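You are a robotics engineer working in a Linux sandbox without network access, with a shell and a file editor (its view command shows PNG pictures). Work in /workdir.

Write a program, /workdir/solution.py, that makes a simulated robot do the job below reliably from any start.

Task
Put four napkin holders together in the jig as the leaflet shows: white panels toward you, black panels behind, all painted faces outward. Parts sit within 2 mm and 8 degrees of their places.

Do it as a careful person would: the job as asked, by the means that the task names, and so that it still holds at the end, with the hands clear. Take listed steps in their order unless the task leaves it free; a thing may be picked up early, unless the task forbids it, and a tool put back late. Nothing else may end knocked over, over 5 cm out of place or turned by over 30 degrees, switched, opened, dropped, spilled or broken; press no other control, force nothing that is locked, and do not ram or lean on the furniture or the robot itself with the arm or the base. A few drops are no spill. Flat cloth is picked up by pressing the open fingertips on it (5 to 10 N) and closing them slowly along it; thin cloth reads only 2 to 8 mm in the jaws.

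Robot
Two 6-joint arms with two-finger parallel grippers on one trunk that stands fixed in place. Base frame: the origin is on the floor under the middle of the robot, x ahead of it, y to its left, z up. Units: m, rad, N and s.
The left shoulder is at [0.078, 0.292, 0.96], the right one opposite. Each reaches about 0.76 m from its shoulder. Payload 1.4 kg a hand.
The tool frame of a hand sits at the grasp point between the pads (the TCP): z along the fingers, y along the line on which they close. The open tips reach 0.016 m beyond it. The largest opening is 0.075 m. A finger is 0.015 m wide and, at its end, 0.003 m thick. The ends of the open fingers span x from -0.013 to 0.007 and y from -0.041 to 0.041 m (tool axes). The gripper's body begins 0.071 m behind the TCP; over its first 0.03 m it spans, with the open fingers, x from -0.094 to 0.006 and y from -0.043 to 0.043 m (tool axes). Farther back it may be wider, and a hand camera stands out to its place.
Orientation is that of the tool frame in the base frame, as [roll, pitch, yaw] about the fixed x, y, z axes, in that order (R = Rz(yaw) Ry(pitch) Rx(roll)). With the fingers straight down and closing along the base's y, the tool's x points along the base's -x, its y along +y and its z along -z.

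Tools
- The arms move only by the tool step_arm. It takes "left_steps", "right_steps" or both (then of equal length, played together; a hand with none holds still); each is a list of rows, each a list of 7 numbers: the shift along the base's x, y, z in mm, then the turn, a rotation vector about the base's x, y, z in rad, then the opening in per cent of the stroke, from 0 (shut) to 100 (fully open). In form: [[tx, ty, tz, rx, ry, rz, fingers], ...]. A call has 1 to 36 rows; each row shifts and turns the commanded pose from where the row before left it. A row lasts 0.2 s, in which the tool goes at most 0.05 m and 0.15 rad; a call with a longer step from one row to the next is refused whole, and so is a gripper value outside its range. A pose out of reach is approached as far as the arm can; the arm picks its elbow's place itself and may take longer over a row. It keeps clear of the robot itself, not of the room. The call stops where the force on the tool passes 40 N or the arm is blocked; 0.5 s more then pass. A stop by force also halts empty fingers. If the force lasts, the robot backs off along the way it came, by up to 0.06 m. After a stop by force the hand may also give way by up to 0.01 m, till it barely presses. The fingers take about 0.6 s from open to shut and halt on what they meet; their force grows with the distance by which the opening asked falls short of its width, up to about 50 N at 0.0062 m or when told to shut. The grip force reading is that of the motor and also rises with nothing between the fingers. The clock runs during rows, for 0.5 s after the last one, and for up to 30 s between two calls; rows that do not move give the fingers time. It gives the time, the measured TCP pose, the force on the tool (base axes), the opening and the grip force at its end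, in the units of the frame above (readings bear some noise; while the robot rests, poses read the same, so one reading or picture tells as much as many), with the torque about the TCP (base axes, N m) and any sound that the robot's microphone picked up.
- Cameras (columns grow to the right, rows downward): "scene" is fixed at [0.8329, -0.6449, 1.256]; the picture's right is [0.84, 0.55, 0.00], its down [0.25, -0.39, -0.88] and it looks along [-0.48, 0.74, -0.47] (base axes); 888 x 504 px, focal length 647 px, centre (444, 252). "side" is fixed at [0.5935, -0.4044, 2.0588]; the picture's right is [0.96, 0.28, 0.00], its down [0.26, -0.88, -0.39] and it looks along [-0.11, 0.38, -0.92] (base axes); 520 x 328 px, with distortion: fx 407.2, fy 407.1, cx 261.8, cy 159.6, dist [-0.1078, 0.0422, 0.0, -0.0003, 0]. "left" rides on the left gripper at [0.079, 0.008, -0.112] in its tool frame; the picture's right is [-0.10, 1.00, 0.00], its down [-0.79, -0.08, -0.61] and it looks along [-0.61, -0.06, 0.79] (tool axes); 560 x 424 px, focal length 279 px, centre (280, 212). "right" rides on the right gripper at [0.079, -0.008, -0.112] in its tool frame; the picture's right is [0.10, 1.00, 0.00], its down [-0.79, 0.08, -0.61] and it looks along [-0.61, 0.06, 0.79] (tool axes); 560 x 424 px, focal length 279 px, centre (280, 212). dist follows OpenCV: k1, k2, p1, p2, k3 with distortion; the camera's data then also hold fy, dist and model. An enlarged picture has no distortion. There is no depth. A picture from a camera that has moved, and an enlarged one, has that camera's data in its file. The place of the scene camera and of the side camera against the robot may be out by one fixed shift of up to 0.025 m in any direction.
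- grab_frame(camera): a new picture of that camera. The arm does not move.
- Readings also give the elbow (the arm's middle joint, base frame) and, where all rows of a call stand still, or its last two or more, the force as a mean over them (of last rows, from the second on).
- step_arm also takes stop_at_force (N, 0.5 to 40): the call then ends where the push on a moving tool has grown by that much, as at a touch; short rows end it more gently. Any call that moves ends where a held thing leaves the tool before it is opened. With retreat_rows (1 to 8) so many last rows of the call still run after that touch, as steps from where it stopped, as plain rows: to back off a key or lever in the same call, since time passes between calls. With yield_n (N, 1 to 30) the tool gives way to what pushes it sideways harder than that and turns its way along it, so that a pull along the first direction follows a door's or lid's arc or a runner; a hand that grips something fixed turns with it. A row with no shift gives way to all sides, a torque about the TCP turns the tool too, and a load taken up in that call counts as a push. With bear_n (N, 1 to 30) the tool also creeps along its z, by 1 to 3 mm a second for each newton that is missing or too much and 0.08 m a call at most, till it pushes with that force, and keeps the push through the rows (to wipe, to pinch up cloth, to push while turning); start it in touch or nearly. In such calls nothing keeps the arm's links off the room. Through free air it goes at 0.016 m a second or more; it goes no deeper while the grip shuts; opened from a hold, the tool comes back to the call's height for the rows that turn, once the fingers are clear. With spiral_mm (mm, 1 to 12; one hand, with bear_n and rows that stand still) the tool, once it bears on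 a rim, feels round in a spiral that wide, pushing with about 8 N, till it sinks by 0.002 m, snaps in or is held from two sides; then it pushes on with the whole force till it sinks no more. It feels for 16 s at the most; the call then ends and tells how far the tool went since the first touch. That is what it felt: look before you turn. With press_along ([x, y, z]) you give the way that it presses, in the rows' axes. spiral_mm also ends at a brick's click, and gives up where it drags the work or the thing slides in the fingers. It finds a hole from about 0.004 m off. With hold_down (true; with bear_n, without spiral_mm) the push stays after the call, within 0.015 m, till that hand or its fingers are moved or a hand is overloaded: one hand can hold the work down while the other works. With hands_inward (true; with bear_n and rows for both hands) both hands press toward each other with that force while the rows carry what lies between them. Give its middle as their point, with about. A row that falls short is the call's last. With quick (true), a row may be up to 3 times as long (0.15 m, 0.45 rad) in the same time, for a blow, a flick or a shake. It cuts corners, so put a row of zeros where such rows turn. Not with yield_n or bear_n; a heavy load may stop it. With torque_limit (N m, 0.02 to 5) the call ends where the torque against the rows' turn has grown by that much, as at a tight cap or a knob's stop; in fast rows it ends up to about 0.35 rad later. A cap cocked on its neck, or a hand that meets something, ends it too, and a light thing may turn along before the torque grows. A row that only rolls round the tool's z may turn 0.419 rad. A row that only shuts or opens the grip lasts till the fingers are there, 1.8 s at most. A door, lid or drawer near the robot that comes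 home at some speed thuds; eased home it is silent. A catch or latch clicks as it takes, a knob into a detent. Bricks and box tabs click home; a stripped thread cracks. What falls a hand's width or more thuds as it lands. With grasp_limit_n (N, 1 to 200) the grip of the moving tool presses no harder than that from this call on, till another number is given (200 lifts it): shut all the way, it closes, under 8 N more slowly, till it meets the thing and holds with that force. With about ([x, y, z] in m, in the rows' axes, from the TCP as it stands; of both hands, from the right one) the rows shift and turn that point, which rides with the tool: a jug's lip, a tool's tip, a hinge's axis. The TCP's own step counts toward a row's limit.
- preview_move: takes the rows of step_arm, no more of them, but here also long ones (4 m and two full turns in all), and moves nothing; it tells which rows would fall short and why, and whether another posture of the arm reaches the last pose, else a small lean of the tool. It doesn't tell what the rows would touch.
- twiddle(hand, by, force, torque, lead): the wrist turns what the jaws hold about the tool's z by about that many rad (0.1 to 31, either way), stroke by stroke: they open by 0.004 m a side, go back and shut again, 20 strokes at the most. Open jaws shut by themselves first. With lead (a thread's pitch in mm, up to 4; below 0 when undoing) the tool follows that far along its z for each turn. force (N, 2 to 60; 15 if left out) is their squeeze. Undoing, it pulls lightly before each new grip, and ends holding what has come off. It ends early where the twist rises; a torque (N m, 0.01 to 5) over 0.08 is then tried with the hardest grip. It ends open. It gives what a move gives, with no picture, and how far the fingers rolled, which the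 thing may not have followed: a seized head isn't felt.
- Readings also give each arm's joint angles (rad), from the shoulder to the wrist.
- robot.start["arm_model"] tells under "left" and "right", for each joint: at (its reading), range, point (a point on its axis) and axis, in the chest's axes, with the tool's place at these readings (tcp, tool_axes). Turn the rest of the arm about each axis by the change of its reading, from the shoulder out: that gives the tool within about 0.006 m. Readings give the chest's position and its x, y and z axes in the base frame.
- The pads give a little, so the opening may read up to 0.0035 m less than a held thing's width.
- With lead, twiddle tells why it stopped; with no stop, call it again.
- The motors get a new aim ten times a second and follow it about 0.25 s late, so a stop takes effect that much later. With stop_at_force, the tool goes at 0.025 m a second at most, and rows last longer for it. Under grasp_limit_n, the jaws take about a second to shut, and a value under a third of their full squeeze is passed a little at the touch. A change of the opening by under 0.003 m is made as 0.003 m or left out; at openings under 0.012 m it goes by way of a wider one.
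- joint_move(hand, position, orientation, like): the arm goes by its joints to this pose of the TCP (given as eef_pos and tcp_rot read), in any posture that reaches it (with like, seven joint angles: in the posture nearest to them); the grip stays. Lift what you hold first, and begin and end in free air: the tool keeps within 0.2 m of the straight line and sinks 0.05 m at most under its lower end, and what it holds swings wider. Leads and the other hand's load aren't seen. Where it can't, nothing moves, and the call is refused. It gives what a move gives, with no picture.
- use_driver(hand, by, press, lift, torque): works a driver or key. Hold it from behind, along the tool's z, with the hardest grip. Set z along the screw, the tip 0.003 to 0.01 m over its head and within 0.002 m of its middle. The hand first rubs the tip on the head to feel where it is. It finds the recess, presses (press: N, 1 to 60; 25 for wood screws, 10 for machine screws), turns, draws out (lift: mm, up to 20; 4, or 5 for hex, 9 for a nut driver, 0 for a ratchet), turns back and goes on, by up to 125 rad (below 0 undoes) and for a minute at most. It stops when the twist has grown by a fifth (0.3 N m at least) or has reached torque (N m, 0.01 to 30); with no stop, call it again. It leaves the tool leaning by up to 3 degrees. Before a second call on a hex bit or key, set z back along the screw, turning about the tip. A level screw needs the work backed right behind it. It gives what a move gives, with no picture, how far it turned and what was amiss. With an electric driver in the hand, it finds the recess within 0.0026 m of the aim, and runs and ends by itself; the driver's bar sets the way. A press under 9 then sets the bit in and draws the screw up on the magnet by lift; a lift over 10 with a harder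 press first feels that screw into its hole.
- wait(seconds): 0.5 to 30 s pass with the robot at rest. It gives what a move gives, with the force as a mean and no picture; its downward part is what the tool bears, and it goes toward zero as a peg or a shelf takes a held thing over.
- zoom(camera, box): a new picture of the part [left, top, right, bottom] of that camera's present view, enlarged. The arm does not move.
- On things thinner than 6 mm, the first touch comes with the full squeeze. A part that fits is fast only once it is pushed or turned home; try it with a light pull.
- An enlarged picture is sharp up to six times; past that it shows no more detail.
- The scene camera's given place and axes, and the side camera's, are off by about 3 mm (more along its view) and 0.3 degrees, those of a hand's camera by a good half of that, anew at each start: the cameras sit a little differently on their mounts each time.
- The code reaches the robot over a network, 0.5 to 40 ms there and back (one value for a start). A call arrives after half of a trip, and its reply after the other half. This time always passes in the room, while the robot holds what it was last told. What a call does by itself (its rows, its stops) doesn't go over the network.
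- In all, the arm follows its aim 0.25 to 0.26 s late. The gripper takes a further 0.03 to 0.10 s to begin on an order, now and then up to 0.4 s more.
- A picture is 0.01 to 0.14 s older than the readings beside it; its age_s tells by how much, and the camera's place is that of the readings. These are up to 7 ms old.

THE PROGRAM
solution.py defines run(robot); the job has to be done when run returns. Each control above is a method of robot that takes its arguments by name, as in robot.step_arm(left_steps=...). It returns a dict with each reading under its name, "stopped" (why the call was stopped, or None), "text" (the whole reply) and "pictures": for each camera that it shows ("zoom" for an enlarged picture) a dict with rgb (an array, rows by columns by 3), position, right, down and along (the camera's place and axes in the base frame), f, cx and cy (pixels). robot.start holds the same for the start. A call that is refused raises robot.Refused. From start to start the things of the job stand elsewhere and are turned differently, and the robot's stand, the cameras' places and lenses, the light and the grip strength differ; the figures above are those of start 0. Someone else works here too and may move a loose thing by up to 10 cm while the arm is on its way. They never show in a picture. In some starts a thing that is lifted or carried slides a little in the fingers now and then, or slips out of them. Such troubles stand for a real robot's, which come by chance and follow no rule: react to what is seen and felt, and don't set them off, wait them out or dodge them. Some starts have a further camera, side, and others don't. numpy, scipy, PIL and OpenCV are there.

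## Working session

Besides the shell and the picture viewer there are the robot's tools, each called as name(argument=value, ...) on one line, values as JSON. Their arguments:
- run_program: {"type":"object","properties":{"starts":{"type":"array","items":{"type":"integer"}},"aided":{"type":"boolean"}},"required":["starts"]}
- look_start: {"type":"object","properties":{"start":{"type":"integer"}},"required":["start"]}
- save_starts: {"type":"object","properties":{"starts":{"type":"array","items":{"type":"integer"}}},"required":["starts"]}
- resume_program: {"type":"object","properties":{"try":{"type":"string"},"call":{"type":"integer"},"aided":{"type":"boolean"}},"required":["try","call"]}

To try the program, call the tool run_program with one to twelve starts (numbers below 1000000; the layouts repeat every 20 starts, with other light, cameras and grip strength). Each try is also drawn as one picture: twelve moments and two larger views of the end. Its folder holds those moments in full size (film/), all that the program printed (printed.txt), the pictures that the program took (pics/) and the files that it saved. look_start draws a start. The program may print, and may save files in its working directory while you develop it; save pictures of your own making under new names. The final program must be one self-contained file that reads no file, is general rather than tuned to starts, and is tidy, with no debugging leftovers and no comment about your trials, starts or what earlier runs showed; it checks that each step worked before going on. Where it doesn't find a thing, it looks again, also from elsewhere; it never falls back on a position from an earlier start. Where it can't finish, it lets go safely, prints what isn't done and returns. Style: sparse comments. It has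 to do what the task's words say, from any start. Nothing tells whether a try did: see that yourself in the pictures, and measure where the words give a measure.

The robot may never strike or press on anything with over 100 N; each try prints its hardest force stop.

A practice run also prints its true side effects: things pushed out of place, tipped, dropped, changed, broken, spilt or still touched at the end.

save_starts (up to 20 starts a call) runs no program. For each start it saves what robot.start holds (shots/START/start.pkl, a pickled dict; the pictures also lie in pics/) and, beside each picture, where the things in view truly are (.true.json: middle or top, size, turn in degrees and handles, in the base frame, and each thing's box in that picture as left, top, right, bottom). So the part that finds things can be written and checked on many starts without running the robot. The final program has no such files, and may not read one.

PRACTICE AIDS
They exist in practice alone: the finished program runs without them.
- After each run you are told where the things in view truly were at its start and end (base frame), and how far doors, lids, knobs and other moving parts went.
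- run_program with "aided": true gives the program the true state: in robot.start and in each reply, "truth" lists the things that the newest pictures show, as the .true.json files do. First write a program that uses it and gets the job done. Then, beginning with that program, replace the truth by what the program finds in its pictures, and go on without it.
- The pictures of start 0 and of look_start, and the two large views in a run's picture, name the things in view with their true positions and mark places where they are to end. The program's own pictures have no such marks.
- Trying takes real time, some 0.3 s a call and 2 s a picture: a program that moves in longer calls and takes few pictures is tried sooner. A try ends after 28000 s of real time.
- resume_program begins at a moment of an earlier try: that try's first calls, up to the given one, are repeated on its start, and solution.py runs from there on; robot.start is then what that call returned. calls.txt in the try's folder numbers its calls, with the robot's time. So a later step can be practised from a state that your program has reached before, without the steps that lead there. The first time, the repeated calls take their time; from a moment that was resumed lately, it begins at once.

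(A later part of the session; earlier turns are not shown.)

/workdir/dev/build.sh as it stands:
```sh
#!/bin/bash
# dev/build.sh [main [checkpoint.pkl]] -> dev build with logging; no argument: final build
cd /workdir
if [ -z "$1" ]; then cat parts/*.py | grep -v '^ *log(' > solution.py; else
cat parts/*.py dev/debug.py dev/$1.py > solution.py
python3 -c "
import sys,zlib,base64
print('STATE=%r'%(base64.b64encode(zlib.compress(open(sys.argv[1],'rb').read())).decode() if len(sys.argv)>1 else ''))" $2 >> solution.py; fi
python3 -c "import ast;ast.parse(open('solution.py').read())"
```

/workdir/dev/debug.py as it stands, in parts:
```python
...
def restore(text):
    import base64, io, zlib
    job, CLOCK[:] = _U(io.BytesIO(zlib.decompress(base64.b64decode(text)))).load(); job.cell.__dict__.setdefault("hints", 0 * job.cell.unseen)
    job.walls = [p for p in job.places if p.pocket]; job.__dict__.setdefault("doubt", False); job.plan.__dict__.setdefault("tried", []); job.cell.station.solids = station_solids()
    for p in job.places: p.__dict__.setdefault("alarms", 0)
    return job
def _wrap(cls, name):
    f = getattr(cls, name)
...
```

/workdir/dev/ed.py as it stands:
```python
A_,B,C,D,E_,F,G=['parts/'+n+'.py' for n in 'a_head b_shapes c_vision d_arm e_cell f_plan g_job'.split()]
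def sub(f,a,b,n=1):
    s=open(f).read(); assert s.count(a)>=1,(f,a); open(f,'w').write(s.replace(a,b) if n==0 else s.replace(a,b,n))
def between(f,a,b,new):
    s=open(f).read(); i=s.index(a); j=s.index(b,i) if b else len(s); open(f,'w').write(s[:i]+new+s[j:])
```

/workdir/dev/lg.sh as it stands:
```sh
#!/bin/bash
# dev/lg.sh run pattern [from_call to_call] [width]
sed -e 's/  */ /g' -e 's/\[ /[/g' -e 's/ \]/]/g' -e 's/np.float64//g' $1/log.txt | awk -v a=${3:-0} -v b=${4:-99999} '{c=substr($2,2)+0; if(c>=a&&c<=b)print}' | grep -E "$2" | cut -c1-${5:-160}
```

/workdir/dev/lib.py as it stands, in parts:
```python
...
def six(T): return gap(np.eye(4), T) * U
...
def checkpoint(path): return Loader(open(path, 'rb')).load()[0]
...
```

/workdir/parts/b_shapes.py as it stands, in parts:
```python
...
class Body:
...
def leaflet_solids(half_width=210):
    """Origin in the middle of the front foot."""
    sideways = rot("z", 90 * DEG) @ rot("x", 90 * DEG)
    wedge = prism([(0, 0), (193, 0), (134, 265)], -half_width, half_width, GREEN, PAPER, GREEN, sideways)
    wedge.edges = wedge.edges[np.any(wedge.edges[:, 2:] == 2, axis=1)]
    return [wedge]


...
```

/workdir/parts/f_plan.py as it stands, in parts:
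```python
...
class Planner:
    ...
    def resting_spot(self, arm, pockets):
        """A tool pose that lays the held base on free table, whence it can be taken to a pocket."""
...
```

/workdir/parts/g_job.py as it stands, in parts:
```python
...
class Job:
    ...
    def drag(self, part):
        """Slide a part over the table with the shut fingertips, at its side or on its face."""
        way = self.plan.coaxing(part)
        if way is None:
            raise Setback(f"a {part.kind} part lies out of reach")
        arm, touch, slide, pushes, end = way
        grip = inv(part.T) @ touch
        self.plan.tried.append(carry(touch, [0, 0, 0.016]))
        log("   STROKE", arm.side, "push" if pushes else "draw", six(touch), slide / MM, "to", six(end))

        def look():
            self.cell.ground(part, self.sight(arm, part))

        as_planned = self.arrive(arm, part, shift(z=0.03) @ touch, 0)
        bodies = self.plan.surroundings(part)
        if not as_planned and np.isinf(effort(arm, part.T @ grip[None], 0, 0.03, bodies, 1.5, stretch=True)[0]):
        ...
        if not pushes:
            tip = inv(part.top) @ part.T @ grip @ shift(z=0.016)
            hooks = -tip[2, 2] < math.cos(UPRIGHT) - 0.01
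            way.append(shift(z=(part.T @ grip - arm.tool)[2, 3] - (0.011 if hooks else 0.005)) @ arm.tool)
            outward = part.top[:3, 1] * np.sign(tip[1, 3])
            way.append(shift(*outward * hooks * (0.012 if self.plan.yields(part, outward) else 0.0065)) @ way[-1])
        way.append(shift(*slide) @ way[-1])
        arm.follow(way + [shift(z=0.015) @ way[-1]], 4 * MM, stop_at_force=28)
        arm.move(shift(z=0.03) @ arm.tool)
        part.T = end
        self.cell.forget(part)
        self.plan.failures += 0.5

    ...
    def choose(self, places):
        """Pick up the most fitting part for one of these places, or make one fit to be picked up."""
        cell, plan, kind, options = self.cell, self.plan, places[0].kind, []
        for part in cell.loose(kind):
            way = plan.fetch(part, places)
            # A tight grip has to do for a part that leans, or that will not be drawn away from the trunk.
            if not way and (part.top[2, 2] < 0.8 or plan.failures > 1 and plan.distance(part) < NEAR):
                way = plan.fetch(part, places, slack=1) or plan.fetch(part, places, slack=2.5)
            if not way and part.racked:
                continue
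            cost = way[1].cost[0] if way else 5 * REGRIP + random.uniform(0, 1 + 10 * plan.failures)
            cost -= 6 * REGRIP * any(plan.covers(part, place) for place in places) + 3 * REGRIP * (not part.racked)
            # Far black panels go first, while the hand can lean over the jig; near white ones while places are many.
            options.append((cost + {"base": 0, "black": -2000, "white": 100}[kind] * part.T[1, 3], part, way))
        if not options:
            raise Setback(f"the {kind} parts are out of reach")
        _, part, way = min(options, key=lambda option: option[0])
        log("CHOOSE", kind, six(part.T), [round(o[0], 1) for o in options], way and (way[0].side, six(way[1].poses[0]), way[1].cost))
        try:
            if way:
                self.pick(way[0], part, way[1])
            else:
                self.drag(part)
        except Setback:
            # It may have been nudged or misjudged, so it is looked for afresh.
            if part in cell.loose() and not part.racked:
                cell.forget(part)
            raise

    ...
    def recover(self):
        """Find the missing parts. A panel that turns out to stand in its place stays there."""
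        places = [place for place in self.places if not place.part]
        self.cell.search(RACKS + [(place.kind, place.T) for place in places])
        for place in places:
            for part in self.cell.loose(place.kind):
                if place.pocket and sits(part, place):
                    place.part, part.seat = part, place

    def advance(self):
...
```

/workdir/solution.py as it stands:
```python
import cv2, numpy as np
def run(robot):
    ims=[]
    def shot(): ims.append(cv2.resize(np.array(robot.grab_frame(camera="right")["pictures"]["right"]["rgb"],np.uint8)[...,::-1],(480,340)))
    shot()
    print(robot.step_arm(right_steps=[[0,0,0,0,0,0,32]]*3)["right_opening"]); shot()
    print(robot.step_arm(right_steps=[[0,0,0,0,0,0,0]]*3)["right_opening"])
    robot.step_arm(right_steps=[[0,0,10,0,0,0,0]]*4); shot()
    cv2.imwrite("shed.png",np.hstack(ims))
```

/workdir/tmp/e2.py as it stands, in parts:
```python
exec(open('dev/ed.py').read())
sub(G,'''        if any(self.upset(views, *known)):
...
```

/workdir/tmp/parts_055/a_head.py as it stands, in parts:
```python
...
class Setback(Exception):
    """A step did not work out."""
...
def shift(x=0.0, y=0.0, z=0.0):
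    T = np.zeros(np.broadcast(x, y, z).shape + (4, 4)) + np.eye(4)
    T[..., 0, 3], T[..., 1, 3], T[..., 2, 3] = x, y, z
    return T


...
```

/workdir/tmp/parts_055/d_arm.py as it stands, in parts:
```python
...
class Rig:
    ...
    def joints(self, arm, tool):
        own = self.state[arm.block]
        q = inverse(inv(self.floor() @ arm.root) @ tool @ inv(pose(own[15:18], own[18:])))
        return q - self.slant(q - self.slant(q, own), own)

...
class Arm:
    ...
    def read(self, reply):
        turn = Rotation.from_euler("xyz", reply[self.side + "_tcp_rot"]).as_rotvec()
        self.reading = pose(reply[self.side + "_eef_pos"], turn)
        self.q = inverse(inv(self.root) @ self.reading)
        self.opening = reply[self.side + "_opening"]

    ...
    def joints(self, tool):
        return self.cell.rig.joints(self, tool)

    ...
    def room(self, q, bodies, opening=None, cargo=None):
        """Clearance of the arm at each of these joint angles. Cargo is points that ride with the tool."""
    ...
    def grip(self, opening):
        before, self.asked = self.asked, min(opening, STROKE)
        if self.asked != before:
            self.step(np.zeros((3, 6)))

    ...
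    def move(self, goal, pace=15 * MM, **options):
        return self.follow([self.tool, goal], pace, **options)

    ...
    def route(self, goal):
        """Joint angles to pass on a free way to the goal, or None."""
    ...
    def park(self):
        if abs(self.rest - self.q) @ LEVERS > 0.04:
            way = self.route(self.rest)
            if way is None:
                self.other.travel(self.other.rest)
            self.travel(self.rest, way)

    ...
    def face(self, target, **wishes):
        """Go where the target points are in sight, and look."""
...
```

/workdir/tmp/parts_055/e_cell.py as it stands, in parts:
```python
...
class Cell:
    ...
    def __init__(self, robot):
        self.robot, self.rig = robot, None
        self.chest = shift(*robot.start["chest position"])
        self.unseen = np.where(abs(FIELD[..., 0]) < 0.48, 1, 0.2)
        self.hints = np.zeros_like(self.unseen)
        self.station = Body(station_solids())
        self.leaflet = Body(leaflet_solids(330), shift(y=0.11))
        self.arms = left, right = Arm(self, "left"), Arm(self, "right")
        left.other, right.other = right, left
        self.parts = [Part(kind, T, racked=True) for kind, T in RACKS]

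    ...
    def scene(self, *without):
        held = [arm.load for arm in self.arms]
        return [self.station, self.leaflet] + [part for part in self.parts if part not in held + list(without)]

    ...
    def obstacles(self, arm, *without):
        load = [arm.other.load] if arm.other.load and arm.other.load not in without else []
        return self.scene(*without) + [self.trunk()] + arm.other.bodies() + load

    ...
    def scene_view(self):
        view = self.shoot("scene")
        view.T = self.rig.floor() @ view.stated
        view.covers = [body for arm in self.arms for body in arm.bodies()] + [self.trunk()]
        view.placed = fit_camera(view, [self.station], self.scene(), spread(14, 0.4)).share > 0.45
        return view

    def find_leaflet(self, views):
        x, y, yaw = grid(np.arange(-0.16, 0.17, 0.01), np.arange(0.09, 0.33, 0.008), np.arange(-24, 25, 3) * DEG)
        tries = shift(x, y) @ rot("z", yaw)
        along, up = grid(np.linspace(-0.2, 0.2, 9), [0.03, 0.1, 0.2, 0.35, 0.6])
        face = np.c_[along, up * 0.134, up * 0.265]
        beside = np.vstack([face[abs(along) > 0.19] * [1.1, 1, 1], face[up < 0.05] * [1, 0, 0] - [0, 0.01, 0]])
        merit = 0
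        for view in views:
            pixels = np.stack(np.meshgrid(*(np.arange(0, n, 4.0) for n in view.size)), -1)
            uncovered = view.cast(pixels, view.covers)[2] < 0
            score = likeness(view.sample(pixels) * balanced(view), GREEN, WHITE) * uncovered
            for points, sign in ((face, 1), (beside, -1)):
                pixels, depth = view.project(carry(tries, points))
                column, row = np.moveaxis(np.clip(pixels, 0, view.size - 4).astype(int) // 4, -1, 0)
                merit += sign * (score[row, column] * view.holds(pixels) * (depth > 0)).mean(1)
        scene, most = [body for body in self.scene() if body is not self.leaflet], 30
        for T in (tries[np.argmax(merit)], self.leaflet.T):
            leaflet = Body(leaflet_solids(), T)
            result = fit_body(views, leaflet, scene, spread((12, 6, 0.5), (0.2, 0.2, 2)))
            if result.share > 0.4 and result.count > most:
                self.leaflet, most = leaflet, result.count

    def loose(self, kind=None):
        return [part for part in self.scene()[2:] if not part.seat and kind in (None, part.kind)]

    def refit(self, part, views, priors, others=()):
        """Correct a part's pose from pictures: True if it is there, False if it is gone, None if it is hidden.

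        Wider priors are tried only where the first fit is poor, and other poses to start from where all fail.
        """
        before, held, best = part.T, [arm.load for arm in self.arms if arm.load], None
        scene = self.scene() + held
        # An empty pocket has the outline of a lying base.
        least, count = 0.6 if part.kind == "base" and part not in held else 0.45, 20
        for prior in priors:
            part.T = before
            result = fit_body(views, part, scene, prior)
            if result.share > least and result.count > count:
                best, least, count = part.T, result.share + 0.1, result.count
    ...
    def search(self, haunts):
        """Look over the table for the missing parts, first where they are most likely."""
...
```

resume_program(try="057_start339", call=227)

```text
start 339: the program ran to its end; ended at 390 s after 6 calls; force stops 0; side effects: none; picture: runs/058_start339/film.png
truly, at the start (base frame, m): white panel middle [0.257, 0.158, 0.783], turned -45.0 degrees; white panel middle [0.291, 0.192, 0.783], turned -45.0 degrees; white panel middle [0.325, 0.226, 0.783], turned -45.0 degrees; white panel middle [0.358, 0.26, 0.783], turned -45.0 degrees; white base middle [0.436, 0.117, 0.759], turned -99.0 degrees; white base middle [0.238, 0.344, 0.758], turned -47.0 degrees; black panel middle [0.582, -0.168, 0.783], turned -45.0 degrees; black panel middle [0.616, -0.134, 0.783], turned -45.0 degrees; black panel middle [0.649, -0.1, 0.783], turned -45.0 degrees; black panel middle [0.683, -0.066, 0.783], turned -45.0 degrees; white base middle [0.495, -0.075, 0.759], turned 173.0 degrees; white base middle [0.803, -0.261, 0.751], turned 69.0 degrees; leaflet middle [0.582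, 0.251, 0.873], turned -37.0 degrees
truly, at the end (base frame, m): white panel middle [0.257, 0.158, 0.783], turned -45.0 degrees; white panel middle [0.291, 0.192, 0.783], turned -45.0 degrees; white panel middle [0.325, 0.226, 0.783], turned -45.0 degrees; white panel middle [0.358, 0.26, 0.783], turned -45.0 degrees; white base middle [0.393, 0.058, 0.755], turned -45.0 degrees; white base middle [0.483, -0.032, 0.755], turned -45.0 degrees; black panel middle [0.582, -0.168, 0.783], turned -45.0 degrees; black panel middle [0.616, -0.134, 0.783], turned -45.0 degrees; black panel middle [0.649, -0.1, 0.783], turned -45.0 degrees; black panel middle [0.683, -0.066, 0.783], turned -45.0 degrees; white base middle [0.458, 0.124, 0.755], turned -45.0 degrees; white base middle [0.796, -0.282, 0.743], turned 30.0 degrees; leaflet middle [0.582, 0.251, 0.873], turned -37.0 degrees
0.0241
0.0
```

```bash
cd /workdir; cat tmp/leaf.txt; cp runs/058_start339/shed.png v/a.png; grep -h -i -A8 leaflet shots/7/pics/*scene.true.json | tr -d ' \n' | cut -c1-200
```

```text
Traceback (most recent call last):
  File "/workdir/tmp/t.py", line 3, in <module>
    views,body,T,scene,prior,share,count=load_fit('runs/057_start327',24)
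                                         ~~~~~~~~^^^^^^^^^^^^^^^^^^^^^^^^
  File "<string>", line 29, in load_fit
FileNotFoundError: [Errno 2] No such file or directory: 'runs/057_start327/f0024.pkl'
```

View /workdir/v/a.png

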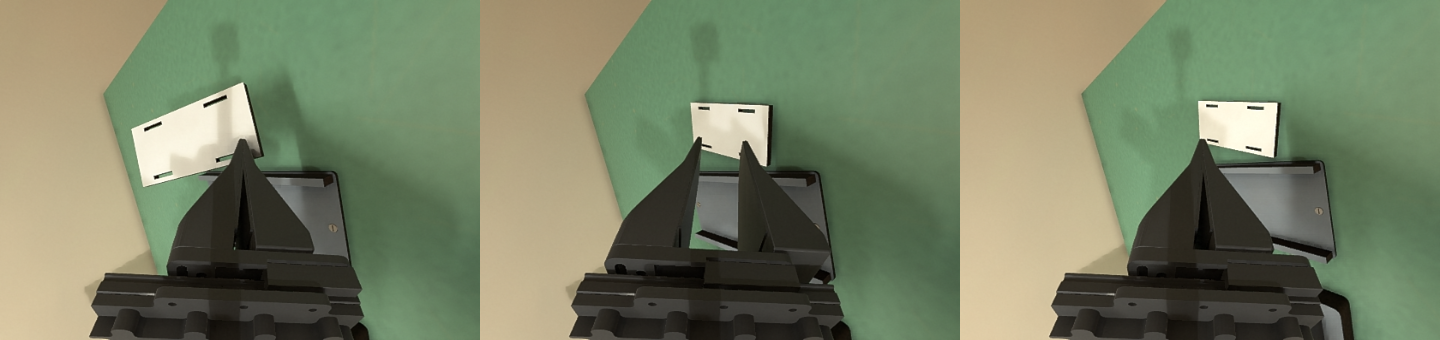

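```bash
cd /workdir; python3 - <<'E'
exec(open('dev/ed.py').read())
sub(G,'''        arm.move(shift(z=0.03) @ arm.tool)
        part.T = end
''','''        # Opening the jaws sheds a base whose slot has wedged on the fingertips.
        if not pushes and arm.room(arm.q[None], bodies, 0.024)[0] > 0:
            arm.grip(0.024)
        arm.move(shift(z=0.03) @ arm.tool)
        arm.grip(0 if pushes else 0.024)
        part.T = end
''')
sub(G,'''        if way is None:
            raise Setback(f"a {part.kind} part lies out of reach")
''','''        if way is None:
            self.cell.seek_leaflet()
            self.plan.failures += 1
            raise Setback(f"a {part.kind} part lies out of reach")
''')
sub(G,'''        if not options:
            raise Setback(f"the {kind} parts are out of reach")
''','''        if not options:
            cell.seek_leaflet()
            raise Setback(f"the {kind} parts are out of reach")
''')
sub(G,'''        self.cell.search(RACKS + [(place.kind, place.T) for place in places])
''','''        try:
            self.cell.search(RACKS + [(place.kind, place.T) for place in places])
        except Setback:
            self.plan.failures += 2
            raise
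''')
sub(E_,'''        self.leaflet = Body(leaflet_solids(330), shift(y=0.11))
''','''        # Till the leaflet is found, the hands keep out of all the room where it may stand.
        self.leaflet = self.keep_out = Body(leaflet_solids(330), shift(y=0.11))
''')
sub(E_,'''    def find_leaflet(self, views):
''','''    def find_leaflet(self, views):
        """Place the leaflet by its edges, if they show well enough. Gives its likeliest place by colour."""
''')
sub(E_,'''                self.leaflet, most = leaflet, result.count
''','''                self.leaflet, most = leaflet, result.count
        return tries[np.argmax(merit)]

    def seek_leaflet(self):
        """Look at the leaflet itself if its place is still open. Failing its edges, its colour has to tell."""
        if self.leaflet is not self.keep_out:
            return
        views = [self.scene_view()]
        for arm, side in zip(self.arms, (-1, 1)):
            with contextlib.suppress(Setback):
                arm.other.park()
                views.append(arm.face([[0.13 * side, 0.06, 0.06]], span=(0.3, 0.36), facing=(0, -0.7, 0.7)))
        views = [view for view in views if view.placed]
        if len(views) > 1:
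            likeliest = self.find_leaflet(views)
            if self.leaflet is self.keep_out:
                self.leaflet = Body(leaflet_solids(250), likeliest @ shift(y=-0.015))
''')
E
dev/build.sh; awk 'length>120' solution.py | head -3; python3 -c "import solution" && cp solution.py tmp/final_2.py; md5sum solution.py
```

```text
d4ee955742ee0d50e14fa61ae7713566  solution.py
```

run_program(starts=[347,405])

```text
start 347: the program ran to its end; ended at 1394 s after 835 calls; force stops 0; side effects: none; picture: runs/059_start347/film.png
truly, at the start (base frame, m): white panel middle [0.393, -0.07, 0.783], turned -90.0 degrees; white panel middle [0.441, -0.07, 0.783], turned -90.0 degrees; white panel middle [0.489, -0.07, 0.783], turned -90.0 degrees; white panel middle [0.537, -0.07, 0.783], turned -90.0 degrees; white base middle [0.602, 0.063, 0.743], turned -112.0 degrees; white base middle [0.511, 0.075, 0.758], turned -92.0 degrees; black panel middle [0.392, -0.53, 0.783], turned -90.0 degrees; black panel middle [0.44, -0.53, 0.783], turned -90.0 degrees; black panel middle [0.488, -0.53, 0.783], turned -90.0 degrees; black panel middle [0.536, -0.53, 0.783], turned -90.0 degrees; white base middle [0.415, -0.758, 0.751], turned -91.0 degrees; white base middle [0.59, -0.693, 0.751], turned -169.0 degrees
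truly, at the end (base frame, m): white panel middle [0.491, -0.236, 0.789], turned -90.0 degrees; white panel middle [0.491, -0.364, 0.789], turned -90.0 degrees; white panel middle [0.399, -0.235, 0.789], turned -90.0 degrees; white panel middle [0.398, -0.364, 0.789], turned -90.0 degrees; white base middle [0.511, -0.364, 0.755], turned 90.0 degrees; white base middle [0.419, -0.236, 0.755], turned -90.0 degrees; black panel middle [0.439, -0.364, 0.789], turned 90.0 degrees; black panel middle [0.44, -0.235, 0.789], turned 90.0 degrees; black panel middle [0.532, -0.364, 0.789], turned 90.0 degrees; black panel middle [0.532, -0.236, 0.789], turned 91.0 degrees; white base middle [0.511, -0.236, 0.755], turned 90.0 degrees; white base middle [0.419, -0.364, 0.755], turned 90.0 degrees
The four napkin holders are put together.

start 405: the program ran to its end; ended at 1303 s after 717 calls; force stops 0; side effects: none; picture: runs/059_start405/film.png
truly, at the start (base frame, m): white panel middle [0.221, 0.193, 0.783], turned -45.0 degrees; white panel middle [0.255, 0.227, 0.783], turned -45.0 degrees; white panel middle [0.289, 0.261, 0.783], turned -45.0 degrees; white panel middle [0.323, 0.295, 0.783], turned -45.0 degrees; white base middle [0.314, 0.396, 0.743], turned 119.0 degrees; white base middle [0.202, 0.379, 0.758], turned -47.0 degrees; black panel middle [0.546, -0.133, 0.783], turned -45.0 degrees; black panel middle [0.58, -0.099, 0.783], turned -45.0 degrees; black panel middle [0.614, -0.065, 0.783], turned -45.0 degrees; black panel middle [0.648, -0.031, 0.783], turned -45.0 degrees; white base middle [0.483, 0.052, 0.759], turned 167.0 degrees; white base middle [0.501, -0.219, 0.743], turned 51.0 degrees; leaflet middle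 [0.694, 0.184, 0.873], turned -55.0 degrees
truly, at the end (base frame, m): white panel middle [0.409, 0.145, 0.789], turned -46.0 degrees; white panel middle [0.343, 0.08, 0.789], turned -45.0 degrees; white panel middle [0.499, 0.054, 0.789], turned -45.0 degrees; white panel middle [0.434, -0.011, 0.789], turned -45.0 degrees; white base middle [0.357, 0.094, 0.755], turned 135.0 degrees; white base middle [0.513, 0.068, 0.755], turned -45.0 degrees; black panel middle [0.463, 0.018, 0.789], turned 135.0 degrees; black panel middle [0.372, 0.109, 0.789], turned 135.0 degrees; black panel middle [0.528, 0.083, 0.789], turned 135.0 degrees; black panel middle [0.437, 0.173, 0.789], turned 135.0 degrees; white base middle [0.422, 0.159, 0.755], turned 135.0 degrees; white base middle [0.448, 0.003, 0.755], turned -45.0 degrees
The four napkin holders are put together.
```

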